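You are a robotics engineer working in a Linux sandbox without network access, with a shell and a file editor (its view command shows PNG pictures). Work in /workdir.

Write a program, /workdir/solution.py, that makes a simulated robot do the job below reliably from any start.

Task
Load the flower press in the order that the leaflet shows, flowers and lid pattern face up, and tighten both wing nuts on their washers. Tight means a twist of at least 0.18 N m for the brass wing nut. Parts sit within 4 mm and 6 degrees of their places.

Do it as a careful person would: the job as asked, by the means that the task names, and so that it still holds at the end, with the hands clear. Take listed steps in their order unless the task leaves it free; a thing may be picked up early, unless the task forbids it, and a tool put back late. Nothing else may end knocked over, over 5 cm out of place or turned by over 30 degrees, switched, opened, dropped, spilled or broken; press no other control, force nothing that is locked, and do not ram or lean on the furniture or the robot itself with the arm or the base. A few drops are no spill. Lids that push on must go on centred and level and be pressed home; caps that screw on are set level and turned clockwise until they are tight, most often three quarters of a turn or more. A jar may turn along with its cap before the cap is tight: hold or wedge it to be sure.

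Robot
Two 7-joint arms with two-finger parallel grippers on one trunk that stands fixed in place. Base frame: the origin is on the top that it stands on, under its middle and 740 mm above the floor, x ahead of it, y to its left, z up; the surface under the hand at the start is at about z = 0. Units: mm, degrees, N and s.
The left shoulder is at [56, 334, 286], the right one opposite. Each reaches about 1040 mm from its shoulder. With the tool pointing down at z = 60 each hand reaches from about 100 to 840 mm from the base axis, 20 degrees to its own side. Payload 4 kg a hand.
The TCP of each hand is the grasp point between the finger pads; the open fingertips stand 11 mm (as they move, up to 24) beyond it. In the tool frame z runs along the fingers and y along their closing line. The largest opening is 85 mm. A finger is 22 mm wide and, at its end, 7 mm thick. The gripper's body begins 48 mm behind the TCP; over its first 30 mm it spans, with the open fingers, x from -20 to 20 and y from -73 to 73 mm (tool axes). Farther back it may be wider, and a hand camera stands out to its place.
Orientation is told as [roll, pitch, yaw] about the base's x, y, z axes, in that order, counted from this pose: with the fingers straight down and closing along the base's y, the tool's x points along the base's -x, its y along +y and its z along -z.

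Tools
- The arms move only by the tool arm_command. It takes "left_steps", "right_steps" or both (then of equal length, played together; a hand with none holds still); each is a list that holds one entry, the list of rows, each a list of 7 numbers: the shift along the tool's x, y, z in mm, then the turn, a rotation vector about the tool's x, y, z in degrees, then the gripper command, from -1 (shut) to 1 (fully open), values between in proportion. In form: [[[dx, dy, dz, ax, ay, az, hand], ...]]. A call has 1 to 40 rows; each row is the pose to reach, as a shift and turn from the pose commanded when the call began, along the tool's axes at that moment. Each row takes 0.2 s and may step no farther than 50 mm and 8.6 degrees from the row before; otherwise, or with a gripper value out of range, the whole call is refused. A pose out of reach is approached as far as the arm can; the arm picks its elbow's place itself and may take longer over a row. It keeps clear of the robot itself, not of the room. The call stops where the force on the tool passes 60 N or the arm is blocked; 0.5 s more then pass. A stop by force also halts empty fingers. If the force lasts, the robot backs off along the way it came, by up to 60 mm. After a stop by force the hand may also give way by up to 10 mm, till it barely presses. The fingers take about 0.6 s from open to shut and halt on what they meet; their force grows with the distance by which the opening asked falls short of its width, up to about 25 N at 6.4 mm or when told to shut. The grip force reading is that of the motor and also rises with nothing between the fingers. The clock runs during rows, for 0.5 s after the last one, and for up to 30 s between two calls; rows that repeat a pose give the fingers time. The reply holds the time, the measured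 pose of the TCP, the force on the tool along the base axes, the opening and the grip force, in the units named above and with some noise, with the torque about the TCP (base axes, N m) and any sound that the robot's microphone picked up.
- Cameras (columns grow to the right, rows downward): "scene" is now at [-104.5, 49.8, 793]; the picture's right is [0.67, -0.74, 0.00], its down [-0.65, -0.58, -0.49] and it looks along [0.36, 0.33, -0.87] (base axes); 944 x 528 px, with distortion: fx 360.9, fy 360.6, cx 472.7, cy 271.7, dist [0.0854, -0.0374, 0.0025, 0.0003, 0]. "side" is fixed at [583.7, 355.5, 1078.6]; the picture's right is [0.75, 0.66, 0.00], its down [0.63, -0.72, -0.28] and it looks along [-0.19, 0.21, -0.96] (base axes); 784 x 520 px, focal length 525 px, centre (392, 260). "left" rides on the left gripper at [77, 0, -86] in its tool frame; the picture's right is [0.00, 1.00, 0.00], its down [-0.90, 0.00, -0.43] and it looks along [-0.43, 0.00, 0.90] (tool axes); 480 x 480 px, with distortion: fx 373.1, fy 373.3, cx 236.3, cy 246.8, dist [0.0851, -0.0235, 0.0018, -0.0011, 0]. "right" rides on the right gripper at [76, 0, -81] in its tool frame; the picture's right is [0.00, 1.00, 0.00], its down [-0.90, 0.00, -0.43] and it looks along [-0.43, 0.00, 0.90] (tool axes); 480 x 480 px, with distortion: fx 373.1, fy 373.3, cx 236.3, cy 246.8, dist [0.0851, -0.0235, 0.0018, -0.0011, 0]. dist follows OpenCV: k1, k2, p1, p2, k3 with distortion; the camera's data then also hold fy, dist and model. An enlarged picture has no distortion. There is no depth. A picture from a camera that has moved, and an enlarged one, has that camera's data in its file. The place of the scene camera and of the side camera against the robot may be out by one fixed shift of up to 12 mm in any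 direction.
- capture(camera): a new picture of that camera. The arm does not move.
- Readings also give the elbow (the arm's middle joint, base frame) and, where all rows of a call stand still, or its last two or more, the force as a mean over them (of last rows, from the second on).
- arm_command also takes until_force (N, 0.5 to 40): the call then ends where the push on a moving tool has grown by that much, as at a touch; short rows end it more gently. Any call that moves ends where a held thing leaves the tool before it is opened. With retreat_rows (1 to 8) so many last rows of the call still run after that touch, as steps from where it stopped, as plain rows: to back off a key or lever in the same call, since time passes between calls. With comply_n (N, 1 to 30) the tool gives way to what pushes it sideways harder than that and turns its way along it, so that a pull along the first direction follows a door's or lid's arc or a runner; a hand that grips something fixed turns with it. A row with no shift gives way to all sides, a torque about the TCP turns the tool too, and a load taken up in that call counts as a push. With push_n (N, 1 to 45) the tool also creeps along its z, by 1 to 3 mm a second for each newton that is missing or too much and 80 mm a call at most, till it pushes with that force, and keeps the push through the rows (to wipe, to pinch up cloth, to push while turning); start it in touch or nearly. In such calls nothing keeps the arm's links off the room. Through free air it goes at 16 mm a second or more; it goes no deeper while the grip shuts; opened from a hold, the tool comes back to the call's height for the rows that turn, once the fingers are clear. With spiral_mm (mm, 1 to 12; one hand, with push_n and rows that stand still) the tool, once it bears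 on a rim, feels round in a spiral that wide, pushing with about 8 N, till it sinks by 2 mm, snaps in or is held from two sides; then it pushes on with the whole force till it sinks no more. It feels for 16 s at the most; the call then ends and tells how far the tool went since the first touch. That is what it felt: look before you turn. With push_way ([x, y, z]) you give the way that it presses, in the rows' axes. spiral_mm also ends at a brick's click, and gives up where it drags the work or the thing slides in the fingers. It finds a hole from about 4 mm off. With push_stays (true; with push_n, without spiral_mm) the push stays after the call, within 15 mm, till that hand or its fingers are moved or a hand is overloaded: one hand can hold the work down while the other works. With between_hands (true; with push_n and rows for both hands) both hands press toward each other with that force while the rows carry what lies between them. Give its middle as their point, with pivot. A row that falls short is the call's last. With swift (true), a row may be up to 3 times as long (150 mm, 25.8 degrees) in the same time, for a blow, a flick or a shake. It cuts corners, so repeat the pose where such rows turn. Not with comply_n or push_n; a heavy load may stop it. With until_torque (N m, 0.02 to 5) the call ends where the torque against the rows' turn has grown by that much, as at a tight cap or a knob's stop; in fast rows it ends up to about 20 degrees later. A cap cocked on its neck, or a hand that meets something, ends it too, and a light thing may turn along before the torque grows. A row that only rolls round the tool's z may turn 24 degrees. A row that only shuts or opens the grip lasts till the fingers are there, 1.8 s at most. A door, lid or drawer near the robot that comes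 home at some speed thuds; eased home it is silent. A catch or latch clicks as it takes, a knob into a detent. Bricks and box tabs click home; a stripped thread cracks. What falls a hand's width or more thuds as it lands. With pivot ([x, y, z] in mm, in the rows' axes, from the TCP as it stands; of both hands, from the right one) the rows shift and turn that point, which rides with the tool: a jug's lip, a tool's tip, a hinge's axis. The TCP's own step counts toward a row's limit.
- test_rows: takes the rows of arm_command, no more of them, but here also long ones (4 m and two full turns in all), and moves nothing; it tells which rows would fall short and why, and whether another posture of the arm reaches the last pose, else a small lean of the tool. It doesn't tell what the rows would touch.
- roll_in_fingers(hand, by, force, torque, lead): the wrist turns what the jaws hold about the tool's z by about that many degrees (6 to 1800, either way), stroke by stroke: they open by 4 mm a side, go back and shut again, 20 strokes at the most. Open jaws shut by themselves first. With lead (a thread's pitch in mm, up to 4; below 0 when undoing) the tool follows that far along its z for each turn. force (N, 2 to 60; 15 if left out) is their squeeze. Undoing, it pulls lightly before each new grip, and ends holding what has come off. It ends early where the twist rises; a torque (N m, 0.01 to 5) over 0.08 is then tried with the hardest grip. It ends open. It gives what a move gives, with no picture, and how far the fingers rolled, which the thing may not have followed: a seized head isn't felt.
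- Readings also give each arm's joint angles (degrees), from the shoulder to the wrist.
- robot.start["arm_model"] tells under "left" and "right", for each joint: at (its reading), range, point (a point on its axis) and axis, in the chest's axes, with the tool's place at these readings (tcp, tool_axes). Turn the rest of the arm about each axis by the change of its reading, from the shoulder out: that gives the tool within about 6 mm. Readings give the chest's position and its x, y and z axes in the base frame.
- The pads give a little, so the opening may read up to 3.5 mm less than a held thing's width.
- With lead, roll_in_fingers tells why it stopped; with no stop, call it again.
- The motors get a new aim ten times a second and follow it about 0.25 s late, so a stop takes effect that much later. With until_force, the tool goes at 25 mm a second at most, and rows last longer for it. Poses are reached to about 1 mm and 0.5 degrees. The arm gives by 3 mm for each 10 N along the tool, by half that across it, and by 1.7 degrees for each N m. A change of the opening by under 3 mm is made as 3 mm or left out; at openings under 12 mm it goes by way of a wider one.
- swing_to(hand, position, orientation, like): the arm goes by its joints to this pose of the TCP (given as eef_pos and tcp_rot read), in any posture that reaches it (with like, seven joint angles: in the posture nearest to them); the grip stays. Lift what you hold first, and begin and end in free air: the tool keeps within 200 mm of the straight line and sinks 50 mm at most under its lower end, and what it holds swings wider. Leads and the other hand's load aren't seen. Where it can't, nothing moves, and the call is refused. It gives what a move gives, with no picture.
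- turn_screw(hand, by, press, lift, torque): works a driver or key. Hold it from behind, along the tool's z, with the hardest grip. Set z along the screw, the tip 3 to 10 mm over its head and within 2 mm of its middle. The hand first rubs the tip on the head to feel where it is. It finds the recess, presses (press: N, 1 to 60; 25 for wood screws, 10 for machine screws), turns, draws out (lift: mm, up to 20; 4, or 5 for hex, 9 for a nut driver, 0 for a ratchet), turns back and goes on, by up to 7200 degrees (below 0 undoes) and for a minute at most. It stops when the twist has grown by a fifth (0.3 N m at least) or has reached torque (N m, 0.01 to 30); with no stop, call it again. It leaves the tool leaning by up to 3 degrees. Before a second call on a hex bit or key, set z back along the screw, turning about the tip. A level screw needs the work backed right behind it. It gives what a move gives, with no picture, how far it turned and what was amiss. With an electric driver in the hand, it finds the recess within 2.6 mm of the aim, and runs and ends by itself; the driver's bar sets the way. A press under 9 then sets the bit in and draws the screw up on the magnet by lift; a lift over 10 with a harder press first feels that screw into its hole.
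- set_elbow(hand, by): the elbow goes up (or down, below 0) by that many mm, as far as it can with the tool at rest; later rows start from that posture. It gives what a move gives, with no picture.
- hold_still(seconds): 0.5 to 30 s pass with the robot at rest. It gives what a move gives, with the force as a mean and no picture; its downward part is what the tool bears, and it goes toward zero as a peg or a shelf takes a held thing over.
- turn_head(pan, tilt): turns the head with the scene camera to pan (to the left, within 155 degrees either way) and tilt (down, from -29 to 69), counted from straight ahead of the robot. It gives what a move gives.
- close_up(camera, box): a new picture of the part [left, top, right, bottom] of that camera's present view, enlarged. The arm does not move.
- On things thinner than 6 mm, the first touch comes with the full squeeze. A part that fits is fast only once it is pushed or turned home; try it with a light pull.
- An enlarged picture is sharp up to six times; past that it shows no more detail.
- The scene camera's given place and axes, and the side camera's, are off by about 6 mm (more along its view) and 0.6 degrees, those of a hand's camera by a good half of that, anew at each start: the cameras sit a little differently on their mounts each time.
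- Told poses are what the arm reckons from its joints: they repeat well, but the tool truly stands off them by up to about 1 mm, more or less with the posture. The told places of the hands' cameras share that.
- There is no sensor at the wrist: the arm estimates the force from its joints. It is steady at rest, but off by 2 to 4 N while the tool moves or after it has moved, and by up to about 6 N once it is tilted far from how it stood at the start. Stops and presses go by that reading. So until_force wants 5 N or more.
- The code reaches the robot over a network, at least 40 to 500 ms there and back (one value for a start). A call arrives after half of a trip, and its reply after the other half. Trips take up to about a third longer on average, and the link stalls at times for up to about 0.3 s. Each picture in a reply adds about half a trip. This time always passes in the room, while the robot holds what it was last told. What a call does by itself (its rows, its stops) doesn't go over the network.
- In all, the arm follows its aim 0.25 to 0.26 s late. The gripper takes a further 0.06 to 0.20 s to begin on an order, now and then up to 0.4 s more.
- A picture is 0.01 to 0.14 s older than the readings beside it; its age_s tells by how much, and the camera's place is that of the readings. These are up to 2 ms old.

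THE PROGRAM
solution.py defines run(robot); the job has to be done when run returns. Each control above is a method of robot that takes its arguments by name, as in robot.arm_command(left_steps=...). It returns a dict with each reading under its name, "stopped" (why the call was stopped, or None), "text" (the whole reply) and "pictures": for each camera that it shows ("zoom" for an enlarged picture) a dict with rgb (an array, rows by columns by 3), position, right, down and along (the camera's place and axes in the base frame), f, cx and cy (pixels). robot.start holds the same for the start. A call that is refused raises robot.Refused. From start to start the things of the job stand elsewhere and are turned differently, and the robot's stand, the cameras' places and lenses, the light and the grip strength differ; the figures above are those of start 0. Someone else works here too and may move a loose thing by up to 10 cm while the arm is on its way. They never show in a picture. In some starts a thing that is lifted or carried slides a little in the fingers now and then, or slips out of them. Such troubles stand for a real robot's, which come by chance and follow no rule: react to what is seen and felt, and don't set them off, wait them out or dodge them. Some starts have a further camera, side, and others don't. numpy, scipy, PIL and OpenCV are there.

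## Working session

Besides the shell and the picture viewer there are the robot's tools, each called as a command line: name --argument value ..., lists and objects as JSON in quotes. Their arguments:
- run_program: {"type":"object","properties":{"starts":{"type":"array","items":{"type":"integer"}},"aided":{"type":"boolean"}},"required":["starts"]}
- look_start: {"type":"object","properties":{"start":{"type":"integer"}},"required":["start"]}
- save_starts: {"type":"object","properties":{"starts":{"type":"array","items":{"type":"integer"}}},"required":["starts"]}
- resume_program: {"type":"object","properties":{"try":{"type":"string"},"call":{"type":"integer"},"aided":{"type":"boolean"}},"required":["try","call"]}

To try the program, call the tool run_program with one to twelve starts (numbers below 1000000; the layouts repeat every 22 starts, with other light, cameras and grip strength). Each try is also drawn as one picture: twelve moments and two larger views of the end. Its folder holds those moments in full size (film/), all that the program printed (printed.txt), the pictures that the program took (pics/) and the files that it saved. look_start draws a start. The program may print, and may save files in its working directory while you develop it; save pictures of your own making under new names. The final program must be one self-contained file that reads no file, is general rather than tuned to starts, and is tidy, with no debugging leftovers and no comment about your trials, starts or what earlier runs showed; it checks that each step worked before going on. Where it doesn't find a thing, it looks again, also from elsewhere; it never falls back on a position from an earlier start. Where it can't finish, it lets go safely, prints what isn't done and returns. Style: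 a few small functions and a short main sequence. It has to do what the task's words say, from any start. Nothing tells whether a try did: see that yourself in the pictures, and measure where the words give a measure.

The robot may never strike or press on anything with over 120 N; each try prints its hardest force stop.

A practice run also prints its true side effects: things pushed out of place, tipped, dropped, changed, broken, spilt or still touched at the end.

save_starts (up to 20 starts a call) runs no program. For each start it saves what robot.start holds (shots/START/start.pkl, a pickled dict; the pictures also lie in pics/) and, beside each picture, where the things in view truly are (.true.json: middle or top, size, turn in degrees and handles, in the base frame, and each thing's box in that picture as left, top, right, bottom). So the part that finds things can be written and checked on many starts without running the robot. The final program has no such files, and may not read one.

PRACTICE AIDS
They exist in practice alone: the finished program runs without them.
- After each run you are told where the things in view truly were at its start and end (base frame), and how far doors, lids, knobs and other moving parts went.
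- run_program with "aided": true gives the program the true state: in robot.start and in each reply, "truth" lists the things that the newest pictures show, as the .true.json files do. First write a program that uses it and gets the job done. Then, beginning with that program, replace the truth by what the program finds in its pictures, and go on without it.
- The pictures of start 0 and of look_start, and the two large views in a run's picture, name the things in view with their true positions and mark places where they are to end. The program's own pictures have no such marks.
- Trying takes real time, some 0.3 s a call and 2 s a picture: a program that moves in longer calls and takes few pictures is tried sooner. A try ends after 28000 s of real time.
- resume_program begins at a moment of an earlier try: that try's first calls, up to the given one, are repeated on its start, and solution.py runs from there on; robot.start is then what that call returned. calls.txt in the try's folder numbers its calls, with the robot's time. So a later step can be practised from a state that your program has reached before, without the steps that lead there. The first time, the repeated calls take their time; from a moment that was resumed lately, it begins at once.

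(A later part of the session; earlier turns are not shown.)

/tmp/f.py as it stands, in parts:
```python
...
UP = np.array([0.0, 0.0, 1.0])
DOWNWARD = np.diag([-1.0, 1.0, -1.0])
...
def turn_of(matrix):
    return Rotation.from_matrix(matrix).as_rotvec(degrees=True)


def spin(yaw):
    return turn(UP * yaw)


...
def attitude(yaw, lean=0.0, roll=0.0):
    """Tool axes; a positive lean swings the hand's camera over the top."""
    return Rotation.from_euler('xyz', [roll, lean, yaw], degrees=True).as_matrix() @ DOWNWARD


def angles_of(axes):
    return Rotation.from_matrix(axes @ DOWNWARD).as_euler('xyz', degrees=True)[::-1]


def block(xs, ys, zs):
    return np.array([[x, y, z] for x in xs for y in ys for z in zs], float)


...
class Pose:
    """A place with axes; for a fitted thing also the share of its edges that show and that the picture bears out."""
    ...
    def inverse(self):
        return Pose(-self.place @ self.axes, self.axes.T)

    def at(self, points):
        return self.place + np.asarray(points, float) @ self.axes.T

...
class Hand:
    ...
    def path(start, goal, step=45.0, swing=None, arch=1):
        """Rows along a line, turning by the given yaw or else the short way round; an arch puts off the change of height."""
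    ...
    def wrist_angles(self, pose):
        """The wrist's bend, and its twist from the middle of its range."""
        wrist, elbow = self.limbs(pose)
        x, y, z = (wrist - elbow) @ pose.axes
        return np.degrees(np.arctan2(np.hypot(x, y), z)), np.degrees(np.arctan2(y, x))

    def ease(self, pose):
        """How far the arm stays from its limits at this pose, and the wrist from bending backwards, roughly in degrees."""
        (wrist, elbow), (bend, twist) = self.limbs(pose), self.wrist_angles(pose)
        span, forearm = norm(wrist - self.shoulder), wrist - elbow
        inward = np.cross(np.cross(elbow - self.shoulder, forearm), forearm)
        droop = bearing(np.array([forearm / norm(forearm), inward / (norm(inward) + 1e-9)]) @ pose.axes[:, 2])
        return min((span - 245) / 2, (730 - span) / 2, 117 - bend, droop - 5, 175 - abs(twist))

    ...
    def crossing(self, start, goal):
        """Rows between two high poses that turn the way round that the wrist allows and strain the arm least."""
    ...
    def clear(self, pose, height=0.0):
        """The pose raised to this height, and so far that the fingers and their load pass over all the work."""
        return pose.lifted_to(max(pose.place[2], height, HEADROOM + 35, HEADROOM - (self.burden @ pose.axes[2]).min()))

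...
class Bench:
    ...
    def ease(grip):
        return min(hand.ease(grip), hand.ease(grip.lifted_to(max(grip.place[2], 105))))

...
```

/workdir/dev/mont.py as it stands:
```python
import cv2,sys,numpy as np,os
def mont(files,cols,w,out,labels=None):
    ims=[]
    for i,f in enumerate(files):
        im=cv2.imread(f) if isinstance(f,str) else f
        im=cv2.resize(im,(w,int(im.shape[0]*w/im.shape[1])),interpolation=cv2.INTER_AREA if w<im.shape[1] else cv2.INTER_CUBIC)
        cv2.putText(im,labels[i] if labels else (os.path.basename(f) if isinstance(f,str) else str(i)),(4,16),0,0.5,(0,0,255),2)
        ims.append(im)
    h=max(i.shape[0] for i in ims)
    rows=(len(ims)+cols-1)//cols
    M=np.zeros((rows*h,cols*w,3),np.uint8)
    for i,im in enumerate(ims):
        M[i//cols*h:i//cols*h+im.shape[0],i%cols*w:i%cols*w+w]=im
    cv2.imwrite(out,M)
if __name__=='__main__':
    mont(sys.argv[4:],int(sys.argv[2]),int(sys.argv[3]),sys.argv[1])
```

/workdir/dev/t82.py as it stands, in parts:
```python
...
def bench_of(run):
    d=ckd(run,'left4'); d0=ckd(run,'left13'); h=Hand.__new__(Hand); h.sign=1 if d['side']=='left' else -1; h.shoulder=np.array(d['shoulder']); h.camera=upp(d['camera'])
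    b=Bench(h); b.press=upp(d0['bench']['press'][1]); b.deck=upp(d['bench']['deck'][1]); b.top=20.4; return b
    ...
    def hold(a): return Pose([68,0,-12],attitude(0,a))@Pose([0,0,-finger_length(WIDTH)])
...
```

```bash
cd /workdir && cat src/e_layers.py src/z_main.py
```

```text
# Loading the layers

OPENING = WIDTH + 14
ROUND_LAYER = gripper_points(WIDTH, OPENING)


def edge_grip(layer, thickness, lean, flip, shift):
    """The tool's pose that holds a layer by its long edges, this far from their middle."""
    dip = max(thickness + 1.5, 6.3) - 6 * abs(np.sin(np.radians(lean)))
    return layer @ Pose([shift, 0, -dip], attitude(flip, lean)) @ Pose([0, 0, -finger_length(WIDTH)])


def best_grip(bench, layer, thickness):
    """How well the arm can take a layer and bring it to the press, and with which lean, flip and shift."""
    hand, seat = bench.hand, bench.press + UP * (bench.top + thickness)

    def ease(grip):
        return min(hand.ease(grip), hand.ease(grip.lifted_to(max(grip.place[2], 105))))

    def worth(lean, flip, shift):
        grip = edge_grip(layer, thickness, lean, flip, shift)
        at_press = max(ease(edge_grip(seat, thickness, lean, flip + 90 - 90 * way, shift * way)) for way in (-1, 1))
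        cramp = np.clip(bench.intrusion(grip.at(ROUND_LAYER)) - 3.5, 0, 8)
        return (min(ease(grip), at_press, 16) + ease(grip) / 1000 - abs(lean) / 10 - abs(shift) / 3
                - 8 * cramp - 30 * bench.missed_with(grip))

    choices = [(lean, flip, shift) for lean in range(-36, 37, 6) for flip in (0, 180) for shift in range(-60, 61, 20)]
    return max((worth(*choice), choice) for choice in choices)


def is_seated(bench, board, top):
    """Whether a board lies in line with the press, and no higher than this."""
    in_line = board.gap_to(bench.press) < 6 and abs(wrap(board.yaw - bench.press.yaw, 180)) < 5
    return in_line and board.tilt < 3 and board.place[2] < bench.press.place[2] + top + 2.2


def strayness(bench, kind, layer):
    """How unlike those on the racks a layer lies."""
    return min(abs(layer.place[2] - RACK - THICKNESS[kind]) + layer.tilt, 8) + 8 * (bench.clearance(layer.at(FACE)) < 13)


def is_face_down(bench, kind, shown, layer):
    """Whether what shows of a board off the bolts is the underside of a layer of this kind."""
    return kind != shown == UNDERSIDE[kind] and layer.support > 0.75 and layer.gap_to(bench.press) > 12


def fallen_layer(bench, kind):
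    """The layer that has left the fingers, as it shows from several sides, with the last picture; None if it does not."""
    spot, views, rough = np.append(bench.left_at[:2], RACK + 8), [], []
    for _ in range(4):
        views.append(bench.look_at(spot, 380, views))
        rough += leaning_boards(views[-1], spot)
        seen = layers_in(views[-2:], rough * (len(views) > 1))
        boards = [pose for shown, pose in seen if shown == kind and not is_seated(bench, pose, BASE)]
        boards = boards or [pose for shown, pose in seen if is_face_down(bench, kind, shown, pose)]
        save(views[-1], 'fallen', spot=spot, kind=kind, top=bench.top, press=_pl(bench.press), boards=[_pl(b) for b in boards], n=len(views))
        layer = max(boards, default=None,
                    key=lambda pose: strayness(bench, kind, pose) - pose.gap_to(Pose(spot)) / 30 + 30 * pose.support)
        if layer and strayness(bench, kind, layer) > 5:
            break
    else:
        layer = board_on_edge(views, spot, bench.top, THICKNESS[kind]) or layer
    log('fallen', layer and ps(bench.press.inverse() @ layer), layer and round(layer.support, 2), len(boards), len(views))
    return layer, views[-1]


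def best_shove(bench, view, layer):
    """Where the shut fingers come down behind a layer's edge, and the shift that brings it out onto the bare table."""
    hand, level = bench.hand, Pose(layer.place, spin(layer.yaw)).lifted_to(max(layer.at(OUTLINE)[:, 2].min() - 5, 0))
    clutter, area = view.clutter(layer.at(block([-91, 91], [-30, 30], [0, -5]))), level.at(FACE)

    def worth(shove):
        start, shift = shove
        swept = np.vstack([area + shift, start.at(block([-10, 0, 10], [-7, 0, 7], [finger_length(0)]))])
        cramp = max(bench.intrusion((start + shift * k).at(gripper_points(0, 0))) for k in (0, 0.5, 1))
        jam = bench.intrusion(area + shift + UP * 3) - bench.intrusion(area + UP * 3)
        return (min(hand.ease(start), hand.ease(start + shift), 8) * 5 + min(bench.clearance(level.place + shift), 80)
                + (level + shift).gap_to(bench.press) / 5 - view.pixels(view.project(swept), clutter).sum()
                - 200 * (cramp > 1) - 100 * (jam > 3) - 60 * bench.missed_with(start))

    pushes = [((101 * way, across), (-65 * way, 0)) for way in (-1, 1) for across in (0, -15, 15)]
    pushes += [((along, 40 * way), (0, -45 * way)) for way in (-1, 1) for along in (0, -35, 35, -75, 75)]
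    shoves = [(level @ Pose([*behind, abs(lean) / 5], attitude(bearing(shift) + flip, lean)) @ Pose([0, 0, -finger_length(0)]),
               level.axes[:, :2] @ shift) for behind, shift in pushes for flip in (-90, 90) for lean in (0, 15, -15, 30, -30)]
    return max(shoves, key=worth)


def shove_layer(bench, view, layer):
    """Push a layer gently along the table with the fingers shut."""
    hand, (start, shift) = bench.hand, best_shove(bench, view, layer)
    log('shove', ps(bench.press.inverse() @ start), shift @ bench.press.axes)
    bench.misses, bench.left_at = [start], layer.place + shift / 2
    hand.grip(0)
    hand.travel(start + UP * 30)
    if hand.feel(hand.trimmed(start)):
        hand.move(hand.aim + UP)
    say(hand, 'behind it')
    hand.feel(hand.aim + shift, 10)
    say(hand, 'shoved')
    hand.move(hand.aim + (UP * 50 - shift / 8), step=10)
    hand.grip(OPENING)
    with contextlib.suppress(Trouble):
        bench.find_press()


def face_of(bench, kind, layer):
    """That side of a steep layer which is to lie uppermost, as a look from before its upper side shows."""
    hand, sides = bench.hand, [layer, layer @ Pose(-UP * THICKNESS[kind], turn([180, 0, 0]))]
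    upper, lower = sorted(sides, key=lambda side: side.tilt)
    ways = [attitude(bearing(-upper.axes[:, 2]) + yaw, lean) for lean in (-20, -10, 0) for yaw in (0, 20, -20)]
    hand.travel(hand.easiest((hand.stance(upper.place, way, 280) for way in ways), 8))
    return lower if kind != kind_of(hand.look(), upper) == UNDERSIDE[kind] else upper


def lay_down(bench, layer, thickness):
    """Take a steep layer by the faces of its upper edge, and let it tip over face up at its place on the rack."""
    hand, layer = bench.hand, layer.turned(UP * 180 * (layer.axes[2, 1] < 0))
    edge = Pose([0, WIDTH / 2 - 15, -thickness / 2], turn([-90, 0, 0]))
    holds = [edge @ Pose(0 * UP, attitude(flip, lean)) @ Pose([0, 0, -finger_length(thickness)])
             for lean in (0, 15, -15, 30, -30) for flip in (0, 180)]
    slopes = [bench.slot.turned(UP * flip) @ Pose([0, -WIDTH / 2, 2], turn([roll, 0, 0])) @ Pose([0, WIDTH / 2, thickness])
              for roll in (50, 65) for flip in (0, 180)]
    hold, slope = max(((hold, slope) for hold in holds for slope in slopes),
                      key=lambda pair: min(bench.merit(layer @ pair[0]), bench.merit(pair[1] @ pair[0]), 8))
    log('lay down', ps(layer), bench.merit(layer @ hold), bench.merit(slope @ hold))
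    hand.grip(thickness + 20)
    hand.travel(layer @ hold @ Pose([0, 0, -40]))
    bench.pinch(layer, block([-90, 90], [-29, 29], [0, -thickness]), layer @ hold, thickness, 5)
    hand.travel(slope @ hold + UP * 20)
    hand.feel(slope @ hold)
    say(hand, 'on slope')
    bench.release(thickness + 24)
    hand.move(hand.aim @ Pose([0, 0, -50]), step=10)
    hand.grip(OPENING)


def turn_over(bench, thickness):
    """Lay the held layer across the stack, take its end with the hand leaning, swing it past upright and let it tip over."""
    def worth(tool):
        cramp = np.clip(bench.intrusion(tool.at(ROUND_LAYER)) - 3.5, 0, 8)
        return min(bench.merit(tool), hand.ease(tool.lifted_to(260))) - 8 * cramp - 30 * bench.missed_with(tool)

    def best(layers, hold):
        return max(((worth(layer @ hold), layer) for layer in layers), key=lambda pair: pair[0])

    bench.find_press()
    hand, across = bench.hand, [bench.press.turned(UP * (side + yaw)) for yaw in (0, 20, -20, 40, -40) for side in (90, 270)]
    rests = [way @ Pose([22, 0, bench.top + thickness]) for way in across]
    stands = [way @ Pose([LENGTH / 2, 0, 8], turn([0, slope - 180, 0])) @ Pose([LENGTH / 2, 0, 0])
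              for slope in (60, 72) for way in across]
    holds = [Pose([64, 0, -1 - thickness / 2], attitude(0, lean)) @ Pose([0, 0, -finger_length(WIDTH)]) for lean in (52, 45, 60)]
    hold = max(holds, key=lambda hold: min(best(rests, hold)[0], best(stands, hold)[0]))
    (first, rest), (second, stand) = best(rests, hold), best(stands, hold)
    log('turn over', ps(bench.press.inverse() @ rest), ps(bench.press.inverse() @ stand), ps(hold), first, second)
    expect(min(first, second) > -20, 'the arm cannot turn the layer over here')
    put = max((rest.turned(UP * flip) @ bench.held.inverse() for flip in (0, 180)), key=worth)
    hand.travel(put + UP * 15)
    hand.feel(put)
    say(hand, 'across')
    bench.release(OPENING)
    hand.travel(rest @ hold @ Pose([0, 0, -40]))
    bench.pinch(rest, bench.load, rest @ hold, WIDTH, 4)
    hand.travel(stand @ hold + UP * 15, 260)
    hand.feel(stand @ hold)
    say(hand, 'stands')
    bench.release(OPENING)


def freed_layer(bench, kind):
    """The fallen layer, lying clear of the stack's sides and so that the fingers get round it; None if it does not show."""
    for _ in range(5):
        layer, view = fallen_layer(bench, kind)
        if not layer or is_seated(bench, layer, bench.top + THICKNESS[kind]):
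            break
        if layer.tilt > (70 if bench.clearance(layer.place) else 45):
            lay_down(bench, face_of(bench, kind, layer), THICKNESS[kind])
            continue
        bench.left_at, outline = layer.place, layer.at(block(range(-88, 89, 4), [-27, 0, 27], [0]))
        grip = edge_grip(layer, THICKNESS[kind], *best_grip(bench, layer, THICKNESS[kind])[1])
        stuck = bench.intrusion(grip.at(ROUND_LAYER)) > 6 or len(bench.misses) > 2
        rubs = any(point[2] < bench.top - 2 and bench.clearance(point) < 4 for point in outline)
        log('cramp', round(bench.intrusion(grip.at(ROUND_LAYER)), 1), len(bench.misses), rubs)
        if (stuck or rubs) and bench.make_room(outline):
            continue
        if not stuck:
            break
        shove_layer(bench, view, layer)
    return layer


def racked_layer(bench, kind):
    """The loose layer of this kind that is easiest to take."""
    def found(view):
        bench.take_in(view)
        return kind in dict(bench.layers)

    if kind not in dict(bench.layers):
        bench.survey(found)
    return max((pose for k, pose in bench.layers if k == kind), key=lambda pose: best_grip(bench, pose, THICKNESS[kind]))


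def take_layer(bench, kind, fallen):
    """Measure the fallen layer, or else one from the racks, and take it up by its long edges; tell whether it is face up."""
    hand, thickness, last = bench.hand, THICKNESS[kind], fallen or racked_layer(bench, kind)
    bench.layers = [(k, known) for k, known in bench.layers if k != kind or known.gap_to(last) > 25]
    bench.slot = bench.slot if fallen else Pose(last.place, spin(last.yaw)).lifted_to(RACK)
    _, choice = best_grip(bench, last, thickness)
    hand.travel(edge_grip(last, thickness, *choice) @ Pose([0, 0, -110]))
    view = hand.look()
    layer = refine([view], LAYER, last, (8, 8, 6, 0, 0, 4), 9)
    layer = refine([view], LAYER, layer, (2, 2, 3, 2, 2, 1), 2, 0.5)
    shown = kind_of(view, layer)
    log('layer', kind, ps(layer), shown, choice)
    face_up = shown == kind and layer.support > 0.7 and (fallen or has_holes(view, layer))
    if not (face_up or fallen and is_face_down(bench, kind, shown, layer)):
        save(view, 'layerbad', guess=_pl(last))
        bench.take_in(view)
        raise Trouble(f'the {kind} layer is not where it was')
    if bench.left_at is None and strayness(bench, kind, layer) > 7.9:
        bench.left_at = layer.place
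        raise Trouble(f'the {kind} layer does not lie on a rack')
    level, corners = Pose(layer.place, spin(layer.yaw)), block([-90, 90], [-29, 29], [0, -thickness])
    layer = layer if layer.tilt > 2 else level
    lifted = level.lifted_to(layer.at(corners)[:, 2].max() + 14)
    bench.pinch(layer, corners, edge_grip(layer, thickness, *choice), WIDTH, thickness - 1, lifted)
    check_layer(bench)
    return shown == kind


def check_layer(bench):
    """Measure how the layer sits in the fingers; tell the picture."""
    view, slab = bench.hand.look(), np.vstack([OUTLINE, OUTLINE + UP * bench.load[:, 2].min()])
    bench.measure_held(view, Shape(LAYER.lines, [slab]), (5, 1.5, 3, 1.5, 4, 1.5), 0.4)
    return view


def thread_layer(bench, thickness):
    """Lower the held layer over both bolts and let it go on the stack."""
    hand = bench.hand

    def tool_at(height, flip):
        return bench.press @ Pose([0, 0, height + thickness], spin(flip)) @ bench.held.inverse()

    bench.find_press()
    flip = max((0, 180), key=lambda flip: min(hand.ease(tool_at(z, flip)) for z in (bench.top, BOLT_TOP + 15)))
    hand.travel(tool_at(BOLT_TOP + 15, flip))
    check_layer(bench)
    hand.sink(tool_at(BOLT_TOP + 2, flip))
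    entered = hand.trimmed(tool_at(BOLT_TOP - thickness - 7, flip))
    touched = hand.feel(entered) and hand.feel(entered)
    say(hand, 'entered')
    view = check_layer(bench)
    layer = bench.press.inverse() @ view.tool @ bench.held
    log('through', ps(layer)[:-11])
    holes = layer.at(block([-HOLE, HOLE], [0], [-thickness]))
    expect(not touched and holes[:, 2].max() < BOLT_TOP - 2.5, 'the layer caught on a bolt')
    near = max(bench.bolt(-1), bench.bolt(1), key=lambda tip: -norm(view.project(tip.place) - [240, 225]))
    tip = bolt_tip(hand, view, near, 3.0)
    log('tip', (tip.place - near.place) @ bench.press.axes, round(tip.support, 2))
    expect(tip.support > 0.6, 'the bolts have not come through the layer')
    fingertips = bench.held.inverse().at(block([-11, 11], [0], [finger_length(WIDTH)]))
    seat = tool_at(bench.top + 0.7 - min(fingertips[:, 2].min() + thickness, 0), flip)
    hand.feel(hand.trimmed(seat))
    say(hand, 'down')
    expect(bench.holds() and hand.now.place[2] < seat.place[2] + 3, 'the layer does not go down to the stack')
    bench.release(OPENING)


def is_on_top(bench, kind):
    """Whether a layer of this kind lies face up on the stack, as seen from close by or else from elsewhere."""
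    def shows(view):
        top = bench.press + UP * (bench.top + THICKNESS[kind])
        log('ON?', kind, kind_of(view, top), is_covered(view, top))
        return kind_of(view, top) == kind and not is_covered(view, top)

    view = bench.find_press()
    return shows(view) or shows(bench.look_at(bench.press.place + UP * bench.top, 330, [view]))


def load_layer(bench, kind):
    """Put a layer on the stack and see that it lies there face up."""
    thickness = THICKNESS[kind]
    bench.hand.grip(OPENING)
    fallen = bench.left_at is not None and freed_layer(bench, kind)
    if not (fallen and is_seated(bench, fallen, bench.top + thickness)):
        if not take_layer(bench, kind, fallen):
            turn_over(bench, thickness)
            raise Trouble(f'the {kind} layer lay face down')
        thread_layer(bench, thickness)
    expect(is_on_top(bench, kind), 'the layer does not lie on the stack')
    bench.top += thickness


# The job

def achieve(bench, step, tries):
    """Try a step until it works, letting go safely whenever it does not; tell whether it has."""
    bench.left_at, bench.misses = None, []
    for _ in range(tries):
        try:
            step()
            return True
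        except (Trouble, bench.hand.robot.Refused) as trouble:
            print(f'Trying again: {trouble}.')
            log('TROUBLE', trouble, bench.hand.reply['time'], bench.hand.reply['stopped'])
            with contextlib.suppress(Trouble, bench.hand.robot.Refused):
                bench.recover()
    return False


def get_bearings(bench):
    """Find the press and how the camera sits, and look round for the washers' block."""
    bench.calibrate()
    views = []
    for _ in range(3):
        views.append(bench.look_at(bench.press.place, 520, views))
        if note_deck(bench, views[-1]):
            break


def steps_of_job(bench):
    """The name of each step, the step, and how many tries it may have."""
    steps = [('find the press', partial(get_bearings, bench), 5)]
    steps += [(f'load layer {k + 1} ({kind})', partial(load_layer, bench, kind), 9) for k, kind in enumerate(LEAFLET_ORDER)]
    steps += [(f'fit the {name} washer', partial(fit_washer, bench, end), 9) for name, end in ENDS]
    for name, end in ENDS:
        steps += [(f'set on the {name} wing nut', partial(fit_nut, bench, end), 12),
                  (f'tighten the {name} wing nut', partial(tighten_nut, bench, end), 4)]
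    return steps


def run(robot):
    side = 'left' if robot.start['pictures']['scene']['along'][1] > 0 else 'right'
    bench = Bench(Hand(robot, side))
    steps = steps_of_job(bench)
    while steps and achieve(bench, *steps[0][1:]):
        log('DONE', steps[0][0], bench.hand.reply['time'])
        steps.pop(0)
        ck(bench, f'left{len(steps)}')
    with contextlib.suppress(Trouble, robot.Refused):
        bench.hand.move(bench.hand.aim.lifted_to(max(bench.hand.aim.place[2], 220)))
    print('Not done: ' + '; '.join(step[0] for step in steps) if steps else 'The press is loaded and both wing nuts are tight.')
```

```bash
cd /workdir && cat src/d_bench.py; grep -n "" runs/058_start20/calls.txt | sed -n '140,200p' | cut -c1-220
```

```text
# Keeping track of the work

class Bench:
    """What is known of the work, and the looks that keep it up to date."""

    def __init__(self, hand):
        self.hand, self.press, self.top = hand, None, BASE
        self.layers, self.stacks, self.misses = [], [], []
        self.deck, self.posts = Pose([-999, 0, DECK]), {end: (9, BOLT_TOP + 2) for _, end in ENDS}
        self.held, self.load, self.way_back, self.left_at, self.slot = None, None, None, None, None

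    @property
    def lidded(self):
        return self.top > BASE + sum(THICKNESS[kind] for kind in LEAFLET_ORDER[:-1]) + 1

    def bolt(self, end, height=BOLT_TOP):
        return self.press @ Pose([end * HOLE, 0, height])

    def clearance(self, points):
        """How far the nearest of these points stays beside the press."""
        return norm(np.maximum(np.abs(self.press.inverse().at(points))[..., :2] - [LENGTH / 2, WIDTH / 2], 0), axis=-1).min()

    def intrusion(self, points):
        """How deep the worst of these points goes into the table, the washers' block, the press or what stands on it."""
        x, y, _ = np.abs(self.deck.inverse().at(points)).T
        rib_or_peg = (np.abs(x - 25) < 5) | (np.hypot(x - 71, y) < 5)
        heights = np.where(rib_or_peg, RIB, DECK) * (x < DECK_LENGTH / 2) * (y < DECK_WIDTH / 2)
        x, y, _ = self.press.inverse().at(points).T
        heights[(np.abs(x) < LENGTH / 2 + 2) & (np.abs(y) < WIDTH / 2 + 2)] = self.top
        for end, (radius, height) in self.posts.items():
            heights[np.hypot(x - end * HOLE, y) < radius] = height
        return (heights - points[:, 2]).max()

    def missed_with(self, grip):
        """How often a grip like this has failed."""
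        return sum(grip.gap_to(miss) < 25 and abs(grip.axes[:, 1] @ miss.axes[:, 1]) > 0.8 for miss in self.misses)

    def merit(self, pose):
        """How well a pose suits the arm and keeps wrist and camera off the leaflet, which stands behind the washers' block."""
        behind = -(self.deck.inverse() @ pose).at([[0, 0, 0], [0, 0, -WRIST], self.hand.camera.place])[:, 1]
        return min(self.hand.ease(pose), 12) - max(behind.max() - behind[0] - 20, 0) / 12 - max(behind.max() - 90, 0)

    def look(self):
        view = self.hand.look()
        if self.held:
            view.hide((view.tool @ self.held).at(self.load))
        return view

    def look_at(self, point, distance, earlier=()):
        """Look down at a point with little turning of the hand, but not from behind the press or as in earlier pictures."""
        hand, yaw = self.hand, angles_of(self.hand.aim.axes)[0]
        turns = sorted(((k, lean) for k in range(-180, 180, 20) for lean in (10, 0, 22, -12, 35)),
                       key=lambda angles: abs(angles[0]) + 5 * abs(angles[1] - 8))

        def worth(stance):
            sight = (stance.at(hand.camera.place) - point) / distance
            known = any(norm(sight - (view.eye - point) / norm(view.eye - point)) < 0.25 for view in earlier)
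            hidden = self.press and 0 < self.clearance(point) < 40 and self.clearance(point + 40 * sight) < self.clearance(point)
            return min(hand.ease(stance), 20) - 30 * known - 15 * bool(hidden)

        stance = max((hand.stance(point, attitude(yaw + k, lean), distance) for k, lean in turns), key=worth)
        hand.travel(stance, stance.place[2])
        return self.look()

    def take_in(self, view):
        """Note the loose layers that a picture shows, and the boards that may be the press."""
        for pose in boards_in(view, BASE) + (boards_in(view, self.top) if self.top > BASE + 10 else []):
            shaft, whole, holed = bolt(BOLT_TOP - self.top), pose.support > 0.86, has_holes(view, pose)
            tips = [pose @ Pose([x, 0, BOLT_TOP - self.top]) for x in (-HOLE, HOLE)]
            shafts = np.mean([refine([view], shaft, tip, (1, 1, 0, 0, 0, 0), 1.5, 0.7).support for tip in tips])
            log('  board', kind_of(view, pose), ps(pose), round(shafts, 2), holed)
            self.layers = [(kind, known) for kind, known in self.layers if known.gap_to(pose) > 25 or not whole]
            if whole and holed and not (self.press and self.press.gap_to(pose) < 4):
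                self.layers.append((kind_of(view, pose), pose))
            if abs(pose.place[2] - self.top) < 15 and (shafts > (0.4 if whole and not holed else 0.65) or self.lidded):
                self.stacks.append(Pose([*pose.place[:2], 0], spin(pose.yaw), shafts))

    def survey(self, found, near=None):
        """Look over the arm's side of the table, first round a likely place, until the thing is found."""
        expect(not self.held, 'the press is not where it was')
        hand = self.hand
        spots = [hand.shoulder * [1, 1, 0] + spin(hand.sign * angle) @ [radius, 0, 15]
                 for angle, radius in ((25, 520), (55, 300), (-5, 520), (45, 680), (80, 450), (15, 720), (20, 280))]
        for spot, distance in ([] if near is None else [(near, 420)]) + [(spot, 480) for spot in spots]:
            result = found(self.look_at(spot, distance))
            if result:
                return result
        raise Trouble('not all that is needed can be seen')

    def press_in(self, view, guess):
        """The press near this pose, by its bolts or, once that is on, by its lid; None if it is not there."""
        if self.lidded:
            poses = [guess @ Pose(UP * self.top, spin(yaw)) for yaw in range(-14, 15, 2)]
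            lid = locate(view, LID, poses, 30, 1.0, (2, 2, 0, 0, 0, 2))
            log('top', ps(lid))
            return lid + UP * -self.top if lid.support > 0.75 else None
        press, board = self.hand.mount.any() and bolts_in(self.hand, view, guess), Pose(UP)
        if press:
            return press
        for shift in ((0, 0, 0), (0, 12, 0), (0, -12, 0), (14, 0, 0), (-14, 0, 0)):
            if board.support < 0.88:
                fit = refine([view], BOARD, guess @ Pose(shift + UP * self.top), (8, 8, 6, 0, 0, 3), 10, 0.8)
                board = max(board, fit, key=lambda pose: pose.support)
        log('top', ps(board))
        guess = board.lifted_to(board.place[2] - BASE if self.top == BASE else 0)
        return bolts_in(self.hand, view, guess) if board.support > 0.6 else None

    def measure_press(self, guess):
        """Look at the press past both sides of the fingers, and of the layer in them; tell the picture if it is there."""
        hand, yaw = self.hand, 90 * np.sign(wrap(angles_of(self.hand.aim.axes)[0] - guess.yaw) + 1e-6)
        for back in [Pose([-30, 0, -80])] + [Pose([22, 0, -70])] * bool(self.held):
            hand.travel(hand.clear(hand.easiest(guess @ Pose(UP * BOLT_TOP, attitude(yaw + flip)) @ back for flip in (0, 180))))
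            view = self.look()
            press = self.press_in(view, guess)
            if press:
                break
        else:
            return None
        turned_round = self.press and abs(wrap(press.yaw - self.press.yaw)) > 90
        self.press = press.turned(UP * 180) if turned_round else press
        self.layers = [(kind, known) for kind, known in self.layers if known.gap_to(press) > 4]
        return view

    def find_press(self):
        """Measure the press where it was, or search for it; tell the last picture of it."""
        def found(view):
            self.stacks = []
            self.take_in(view)
            guesses = sorted(self.stacks, key=lambda pose: -pose.support)
            return next(filter(None, map(self.measure_press, guesses)), None)

        return self.press and self.measure_press(self.press) or self.survey(found, self.press and self.press.place)

    def calibrate(self):
        """Find how the camera sits on its mount by looking at the bolts from several sides."""
        self.find_press()
        hand, views, goals = self.hand, [], []
        stances = [self.press @ Pose(UP * BOLT_TOP, attitude(yaw, lean)) @ Pose([0, 0, -back]) for yaw, lean, back in
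                   ((0, 0, 50), (0, -15, 130), (90, 20, 110), (180, 0, 50), (180, 15, 130), (270, -10, 110))]
        ends = block([-HOLE, HOLE], [0], [BOLT_TOP])
        for stance in sorted((pose for pose in stances if hand.ease(pose) > 0), key=lambda pose: hand.wrist_angles(pose)[1]):
            hand.travel(stance)
            view = hand.look()
            press = self.press_in(view, self.press)
            if press:
                views.append(view)
                goals.append(view.project(press.at(ends)))
        expect(len(views) > 3, 'the press is not where it was')

        def misfit(values):
            points = Pose([*values[6:8], 0], spin(values[8])).at(ends)
            for view in views:
                view.correct(values[:6])
            errors = [(view.project(points) - goal).ravel() * 2 for view, goal in zip(views, goals)]
            return np.concatenate(errors + [values[:6] / [3, 3, 3, 0.5, 0.5, 0.5]])

        fit = optimize.least_squares(misfit, [*hand.mount, *self.press.place[:2], self.press.yaw], loss='soft_l1')
        log('mount', fit.x, 'misfit', np.abs(fit.fun).mean(), np.abs(fit.fun).max(), len(views))
        expect(np.abs(fit.fun).max() < 6, 'the press has moved between the looks')
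        hand.mount, self.press, self.layers = fit.x[:6], Pose([*fit.x[6:8], 0], spin(fit.x[8])), []

    def pinch(self, thing, corners, grip, width, slack, lifted=None, gaps=(0,)):
        """Close the open fingers on a thing and lift it a little; they may bear on something this far above the grip."""
        hand = self.hand
        tips = grip.at(block([-11, 11], [-width / 2, width / 2], [finger_length(width)]))
        grip = grip + UP * np.clip(self.intrusion(tips) - 1.8, 0, 6)
        self.misses.append(grip)
        expect(not hand.move(grip @ Pose([0, 0, -22]), until_force=15), 'the hand met something on its way to the part')
        if hand.feel(hand.trimmed(grip)):
            say(hand, 'touched')
            expect(hand.now.place[2] - grip.place[2] < slack, 'the fingers met something beside the part')
            hand.move(hand.aim + UP * (finger_length(width) - finger_length(hand.gap)) / 5)
        say(hand, 'at grip')
        for gap in gaps:
            hand.grip(gap)
        say(hand, 'gripped')
        self.held, self.load, self.way_back = hand.now.inverse() @ thing, corners, hand.aim + UP
        hand.burden = self.held.at(corners)
        expect(self.holds(), 'the fingers closed on nothing')
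        hand.move(lifted @ self.held.inverse() if lifted else hand.aim + UP * 14, step=7)
        expect(self.holds(), 'the part has slipped out of the fingers')
        self.misses.pop()

    def holds(self):
        return self.hand.burden.any() and self.hand.gap > self.hand.aim_gap + 2

    def make_room(self, points):
        """Drag the press by a bare bolt away from these points beside it, if there is bare table for it; tell whether it was."""
        if not 0 < self.clearance(points.mean(0)) or self.clearance(points) > 30:
            return False
        hand, view, opening = self.hand, self.look_at(self.press.place, 420), self.hand.aim_gap
        clutter = view.clutter(self.press.at(block([-91, 91], [-30, 30], [0, self.top])))
        ground = self.press.at(block(range(-96, 97, 4), range(-36, 37, 4), [2]))
        grips = [self.bolt(end, BOLT_TOP - 9.5) @ Pose([0, 0, finger_length(6)], attitude(yaw))
                 for end, (radius, _) in self.posts.items() if radius < 10 for yaw in range(0, 360, 90)]

        def worth(shift):
            crowding = view.pixels(view.project(ground + shift), clutter).sum() - view.pixels(view.project(ground), clutter).sum()
            return min(self.clearance(points - shift), 42) - max(crowding, 0) / 6 - norm(shift) / 10

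        shifts = (spin(yaw) @ self.press.axes[:, 0] * way for yaw in range(0, 360, 15) for way in range(20, 90, 15))
        shift = max(shifts, key=worth)
        log('room', shift @ self.press.axes, round(worth(shift)), round(self.clearance(points)), round(self.clearance(points - shift)))
        if worth(shift) < self.clearance(points) + 5:
            return False
        middle = Pose(points.mean(0))
        grip = max(grips, key=lambda grip: min(self.merit(grip), self.merit(grip + shift)) - grip.gap_to(middle) / 100)
        hand.grip(20)
        hand.travel(grip + UP * 20)
        if not hand.feel(grip):
            hand.grip(0)
            say(hand, 'on bolt')
            hand.feel(grip + shift, 12)
            say(hand, 'dragged')
            self.press, self.misses = self.press + (hand.aim.place - grip.place) * [1, 1, 0], []
            hand.grip(20)
        hand.move(hand.aim + UP * 30)
        hand.grip(opening)
        return bool(self.find_press())

    def measure_held(self, view, shape, freedom, grain):
        """Find how the held thing sits in the fingers, allowing for a slide or a swing about their closing line."""
        expect(self.holds(), 'the part has slipped out of the fingers')
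        pads, best = Pose([0, 0, finger_length(self.hand.gap) - 4]), Pose(UP)
        wide = [(26, slide, pitch) for slide in (0, 20, -20) for pitch in (0, 7, -7, 15, -15, 25, -25)]
        for reach, slide, pitch in [(6, 0, 0)] + wide:
            guess = view.tool @ pads @ Pose([slide * grain, 0, 0], turn([0, pitch, 0])) @ pads.inverse() @ self.held
            pose = refine([view], shape, guess, freedom, reach * grain, 1.5 * grain)
            pose = refine([view], shape, pose, np.array(freedom) / 2, 4 * grain, grain)
            best = max(best, pose, key=lambda fit: fit.support * (fit.seen > 0.2))
            if best.support > 0.85:
                break
        log('held', ps(self.held.inverse() @ view.tool.inverse() @ best)[:-11], round(best.support, 2), round(best.seen, 2), self.hand.gap, reach, slide, pitch)
        if best.support <= 0.85:
            save(view, 'heldbad', guess=_pl(view.tool @ self.held))
        expect(best.support > 0.7, 'the part sits badly in the fingers')
        self.held = view.tool.inverse() @ best

    def release(self, gap):
        self.hand.grip(gap)
        self.hand.burden = NOTHING
        if self.held:
            self.held, self.left_at = None, (self.hand.now @ self.held).place

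    def recover(self):
        """Put back what the fingers hold, rise clear of the work, and then look for the press anew."""
        hand, handled = self.hand, self.held
        with contextlib.suppress(Trouble, hand.robot.Refused):
            if self.holds():
                hand.travel(self.way_back + UP * 30)
                hand.feel(self.way_back)
        self.release(hand.gap + 12 if hand.aim_gap < 20 else hand.aim_gap)
        hand.move(hand.aim.lifted_to(max(hand.aim.place[2], 140)))
        if handled:
            self.find_press()
140:140 261.6 s arm_command
141:141 262.9 s arm_command
142:142 264.0 s arm_command
143:143 265.4 s arm_command
144:144 266.7 s hold_still
145:145 268.1 s arm_command
146:146 269.2 s arm_command
147:147 272.0 s arm_command
148:148 272.2 s capture
149:149 278.8 s arm_command
150:150 279.0 s capture
151:151 293.4 s arm_command
152:152 293.6 s capture
153:153 298.2 s arm_command
154:154 300.3 s arm_command
155:155 302.0 s arm_command
156:156 303.5 s arm_command
157:157 303.8 s capture
158:158 307.9 s arm_command
159:159 308.2 s capture
160:160 308.5 s close_up
161:161 308.9 s close_up
162:162 313.9 s arm_command
163:163 316.7 s set_elbow
164:164 318.3 s arm_command
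165:165 320.1 s arm_command
166:166 321.7 s arm_command
167:167 327.9 s arm_command
168:168 330.1 s set_elbow
169:169 331.7 s arm_command
170:170 333.4 s arm_command
171:171 335.5 s arm_command
172:172 337.1 s arm_command
173:173 338.7 s arm_command
174:174 341.6 s arm_command
175:175 344.4 s arm_command
176:176 346.7 s set_elbow
177:177 348.2 s arm_command
178:178 350.8 s arm_command
179:179 351.9 s arm_command
180:180 353.4 s arm_command
181:181 362.4 s arm_command
182:182 363.5 s arm_command
183:183 363.7 s capture
184:184 364.1 s close_up
185:185 364.6 s close_up
186:186 366.2 s arm_command
187:187 368.5 s arm_command
188:188 368.8 s capture
189:189 375.6 s arm_command
190:190 375.8 s capture
191:191 390.6 s arm_command
192:192 390.8 s capture
193:193 395.5 s arm_command
194:194 397.6 s arm_command
195:195 399.4 s arm_command
196:196 401.1 s arm_command
197:197 401.3 s capture
198:198 406.7 s arm_command
199:199 406.9 s capture
200:200 407.2 s close_up
```

```bash
cd /workdir && cat dev/t82.py | head -50; cat dev/ld.py; cat dev/mk.py; ls runs/058_start20; grep -c . runs/058_start20/printed.txt; head -20 runs/058_start20/printed.txt
```

```text
exec(open('/workdir/dev/ld.py').read())
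def bench_of(run):
    d=ckd(run,'left4'); d0=ckd(run,'left13'); h=Hand.__new__(Hand); h.sign=1 if d['side']=='left' else -1; h.shoulder=np.array(d['shoulder']); h.camera=upp(d['camera'])
    b=Bench(h); b.press=upp(d0['bench']['press'][1]); b.deck=upp(d['bench']['deck'][1]); b.top=20.4; return b
if __name__=='__main__':
  for r in sorted(glob.glob('/workdir/runs/04[34]_start*'),key=lambda r:int(r.split('start')[1])%22):
    run=os.path.basename(r)
    if not os.path.exists(r+'/ck_left4.txt'): continue
    b=bench_of(run); yaws=[c+d for c in (90,270) for d in (0,20,-20,40,-40)]
    def hold(a): return Pose([68,0,-12],attitude(0,a))@Pose([0,0,-finger_length(WIDTH)])
    def m(p): return min(b.merit(p),b.hand.ease(p.lifted_to(max(260,p.place[2]))))
    line=f'{int(run.split("start")[1])%22:3d} {b.hand.sign:2d} yaw {b.press.yaw:5.0f} d{b.deck.place[0]>-900} |'
    for a in (38,45,52,60):
        pick=max((m(b.press@Pose(UP*23,spin(y))@hold(a)),y) for y in yaws); line+=f' a{a}: {pick[0]:4.0f}@{pick[1]:3d}'
        for i in (72,60):
            put=max((m(b.press@Pose(0*UP,spin(y))@Pose([88,0,8],turn([0,i-180,0]))@Pose([88,0,0])@hold(a)),y) for y in yaws); line+=f' {put[0]:4.0f}'
        line+=' |'
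    print(line)
import sys,glob,pickle,numpy as np,cv2,os,time
sys.path.insert(0,'/workdir/dev')
from mont import mont
np.set_printoptions(precision=2,suppress=True,linewidth=200)
for _f in sorted(glob.glob('/workdir/src/*.py')): exec(compile(open(_f).read(),_f,'exec'))
def log(*a): print(*a)
def load(path,mount=None):
    d=pickle.load(open(path,'rb'))
    v=View.__new__(View);v.__dict__.update(d)
    if 'tcp' in d: v.tool=Pose(d['tcp'],d['tool'])
    else: v.tool=Pose(*d['tool'])
    v.told=Pose(*d['told'])
    if mount is not None: v.correct(mount)
    v.prepare();return v
def bgr(v): return np.ascontiguousarray(v.rgb[:,:,::-1])
def draw(v,shape,pose,im=None,col=(0,255,0),up=1):
    if im is None:
        im=bgr(v);im[v.clear==0]=im[v.clear==0]//4*3+np.array([0,0,40],np.uint8)
        im=cv2.resize(im,None,fx=up,fy=up,interpolation=cv2.INTER_CUBIC)
    if pose is not None:
        pts,_=shape.edges(v,pose)
        for u in ((v.project(pose.at(pts))+.5)*up-.5).round().astype(int):
            if 0<=u[0]<im.shape[1] and 0<=u[1]<im.shape[0]: im[u[1],u[0]]=col
    return im
def ps(p): return f'{p.place} ypr{angles_of(p.axes@DOWNWARD)} s{p.support:.2f}/{p.seen:.2f}'
import json
def ckd(run,name): return eval(open(f'/workdir/runs/{run}/ck_{name}.txt').read())
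def upp(p): return Pose(p[0],np.array(p[1]))
def pic(run,name,gap,d):
    j=json.load(open(f'/workdir/runs/{run}/pics/{name}.json')); j['rgb']=cv2.imread(f'/workdir/runs/{run}/pics/{name}.png')[:,:,::-1].copy()
    class H: pass
    h=H();h.gap=gap;h.camera=upp(d['camera']);h.mount=np.array(d['mount']);h.now=camera_pose(j)@h.camera.inverse()
    return View(j,h)
def _pl(p): return None
import sys,glob
src=''.join(open(f).read() for f in sorted(glob.glob('/workdir/src/*.py')))+open('/workdir/dev/dbg.py').read()
if len(sys.argv)>2:
    txt=open(f'/workdir/runs/{sys.argv[2]}/ck_{sys.argv[3]}.txt').read()
    src+='STATE='+txt+'\n'
    import numpy as np
    t=eval(txt)['time']
    calls=[l.split() for l in open(f'/workdir/runs/{sys.argv[2]}/calls.txt') if l[0].isdigit()]
    c=[l for l in calls if l[3]=='hold_still' and abs(float(l[1])-t)<0.6]
    print('resume at',c)
if sys.argv[1]!='-': src+=open(f'/workdir/dev/{sys.argv[1]}.py').read()
open('/workdir/solution.py','w').write(src)
calls.txt
film
film.png
log.txt
pics
printed.txt
solution.py
v001_fallen.pkl
v002_fallen.pkl
v003_fallen.pkl
v004_fallen.pkl
v005_fallen.pkl
v006_fallen.pkl
v007_fallen.pkl
v008_fallen.pkl
v009_fallen.pkl
v010_fallen.pkl
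5
Trying again: row 1 steps farther than a row can; nothing moved.
Trying again: row 1 steps farther than a row can; nothing moved.
Trying again: row 1 steps farther than a row can; nothing moved.
Trying again: row 1 steps farther than a row can; nothing moved.
Trying again: row 1 steps farther than a row can; nothing moved.
```

```bash
cd /workdir && cat > dev/t90.py <<'E'
exec(open('/workdir/dev/t82.py').read().split("if __name__")[0])
import glob
run=[os.path.basename(r) for r in glob.glob('/workdir/runs/04[34]_start42')][0]
b=bench_of(run); h=b.hand
press=Pose([364.64,517,0.15],spin(120.36))
def P(pl,ypr): return Pose(pl,attitude(*ypr)@DOWNWARD)
stand=press@P([-39.09,46.58,91.69],(-50,-72,180)); hold=P([81.61,0,7.66],(180,-60,180))
aim=Pose([262.3,534.9,45.6],attitude(170.3,60,-.2)); h.aim=aim; h.joints=np.array([-97,63,9,140,-81,62,-153.])
h.burden=hold.inverse().at(block([-90,90],[-29,29],[0,-3]))
goal=stand@hold+UP*15
print(goal.place,angles_of(goal.axes))
start,over=h.clear(aim,260),h.clear(goal,260)
rows=h.path(aim,start)+h.crossing(start,over)+[over]*2
print(len(rows))
prev=aim
for k,r in enumerate(rows):
    s=prev.inverse()@r; print(k,r.place,angles_of(r.axes),round(norm(s.place),1),round(norm(turn_of(s.axes)),1),round(h.ease(r),1),np.round(h.wrist_angles(r))); prev=r
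E
python dev/t90.py
```

```text
[355.13 490.34 182.09] [-109.64  -48.      0.  ]
44
0 [262.3  534.9   88.48] [170.3  60.   -0.2] 42.9 0.0 5.0 [ 55. 164.]
1 [262.3  534.9  131.36] [170.3  60.   -0.2] 42.9 0.0 1.0 [ 58. 174.]
2 [262.3  534.9  174.24] [170.3  60.   -0.2] 42.9 0.0 0.1 [  62. -175.]
3 [262.3  534.9  217.12] [170.3  60.   -0.2] 42.9 0.0 10.5 [  68. -164.]
4 [262.3 534.9 260. ] [170.3  60.   -0.2] 42.9 0.0 18.9 [  74. -154.]
5 [264.81 533.7  260.  ] [162.73  57.08  -0.19] 2.8 8.1 25.0 [  75. -150.]
6 [267.32 532.49 260.  ] [155.17  54.16  -0.19] 2.8 8.1 28.0 [  77. -147.]
7 [269.83 531.29 260.  ] [147.6   51.24  -0.18] 2.8 8.1 30.0 [  78. -145.]
8 [272.34 530.08 260.  ] [140.04  48.32  -0.18] 2.8 8.1 31.3 [  80. -144.]
9 [274.84 528.88 260.  ] [132.47  45.41  -0.17] 2.8 8.1 31.9 [  81. -143.]
10 [277.35 527.67 260.  ] [124.9   42.49  -0.17] 2.8 8.1 31.8 [  83. -143.]
11 [279.86 526.47 260.  ] [117.34  39.57  -0.16] 2.8 8.1 31.1 [  84. -144.]
12 [282.37 525.27 260.  ] [109.77  36.65  -0.16] 2.8 8.1 29.9 [  85. -145.]
13 [284.88 524.06 260.  ] [102.21  33.73  -0.15] 2.8 8.1 28.1 [  85. -147.]
14 [287.39 522.86 260.  ] [94.64 30.81 -0.15] 2.8 8.1 25.9 [  86. -149.]
15 [289.9  521.65 260.  ] [87.07 27.89 -0.14] 2.8 8.1 23.3 [  85. -152.]
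16 [292.41 520.45 260.  ] [79.51 24.97 -0.14] 2.8 8.1 20.2 [  85. -155.]
17 [294.92 519.24 260.  ] [71.94 22.05 -0.13] 2.8 8.1 16.8 [  83. -158.]
18 [297.42 518.04 260.  ] [64.38 19.14 -0.12] 2.8 8.1 13.1 [  82. -162.]
19 [299.93 516.84 260.  ] [56.81 16.22 -0.12] 2.8 8.1 8.9 [  80. -166.]
20 [302.44 515.63 260.  ] [49.24 13.3  -0.11] 2.8 8.1 4.3 [  78. -171.]
21 [304.95 514.43 260.  ] [41.68 10.38 -0.11] 2.8 8.1 -0.7 [  75. -176.]
22 [307.46 513.22 260.  ] [34.11  7.46 -0.1 ] 2.8 8.1 -3.6 [ 72. 179.]
23 [309.97 512.02 260.  ] [26.55  4.54 -0.1 ] 2.8 8.1 2.9 [ 69. 172.]
24 [312.48 510.81 260.  ] [18.98  1.62 -0.09] 2.8 8.1 10.3 [ 66. 165.]
25 [314.99 509.61 260.  ] [11.42 -1.3  -0.09] 2.8 8.1 18.8 [ 63. 156.]
26 [317.5  508.41 260.  ] [ 3.85 -4.22 -0.08] 2.8 8.1 28.6 [ 61. 146.]
27 [320.01 507.2  260.  ] [-3.72 -7.14 -0.08] 2.8 8.1 39.7 [ 59. 135.]
28 [322.51 506.   260.  ] [-11.28 -10.05  -0.07] 2.8 8.1 51.9 [ 57. 123.]
29 [325.02 504.79 260.  ] [-18.85 -12.97  -0.06] 2.8 8.1 51.6 [ 57. 110.]
30 [327.53 503.59 260.  ] [-26.41 -15.89  -0.06] 2.8 8.1 52.2 [58. 97.]
31 [330.04 502.38 260.  ] [-33.98 -18.81  -0.05] 2.8 8.1 53.9 [61. 85.]
32 [332.55 501.18 260.  ] [-41.55 -21.73  -0.05] 2.8 8.1 53.3 [64. 74.]
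33 [335.06 499.98 260.  ] [-49.11 -24.65  -0.04] 2.8 8.1 49.7 [67. 65.]
34 [337.57 498.77 260.  ] [-56.68 -27.57  -0.04] 2.8 8.1 45.6 [71. 57.]
35 [340.08 497.57 260.  ] [-64.24 -30.49  -0.03] 2.8 8.1 41.2 [76. 50.]
36 [342.59 496.36 260.  ] [-71.81 -33.41  -0.03] 2.8 8.1 36.6 [80. 44.]
37 [345.09 495.16 260.  ] [-79.38 -36.32  -0.02] 2.8 8.1 31.9 [85. 39.]
38 [347.6  493.95 260.  ] [-86.94 -39.24  -0.02] 2.8 8.1 27.0 [90. 34.]
39 [350.11 492.75 260.  ] [-94.51 -42.16  -0.01] 2.8 8.1 22.1 [95. 30.]
40 [352.62 491.54 260.  ] [-102.07  -45.08   -0.01] 2.8 8.1 17.2 [100.  26.]
41 [355.13 490.34 260.  ] [-109.64  -48.      0.  ] 2.8 8.1 12.2 [105.  23.]
42 [355.13 490.34 260.  ] [-109.64  -48.      0.  ] 0.0 0.0 12.2 [105.  23.]
43 [355.13 490.34 260.  ] [-109.64  -48.      0.  ] 0.0 0.0 12.2 [105.  23.]
```

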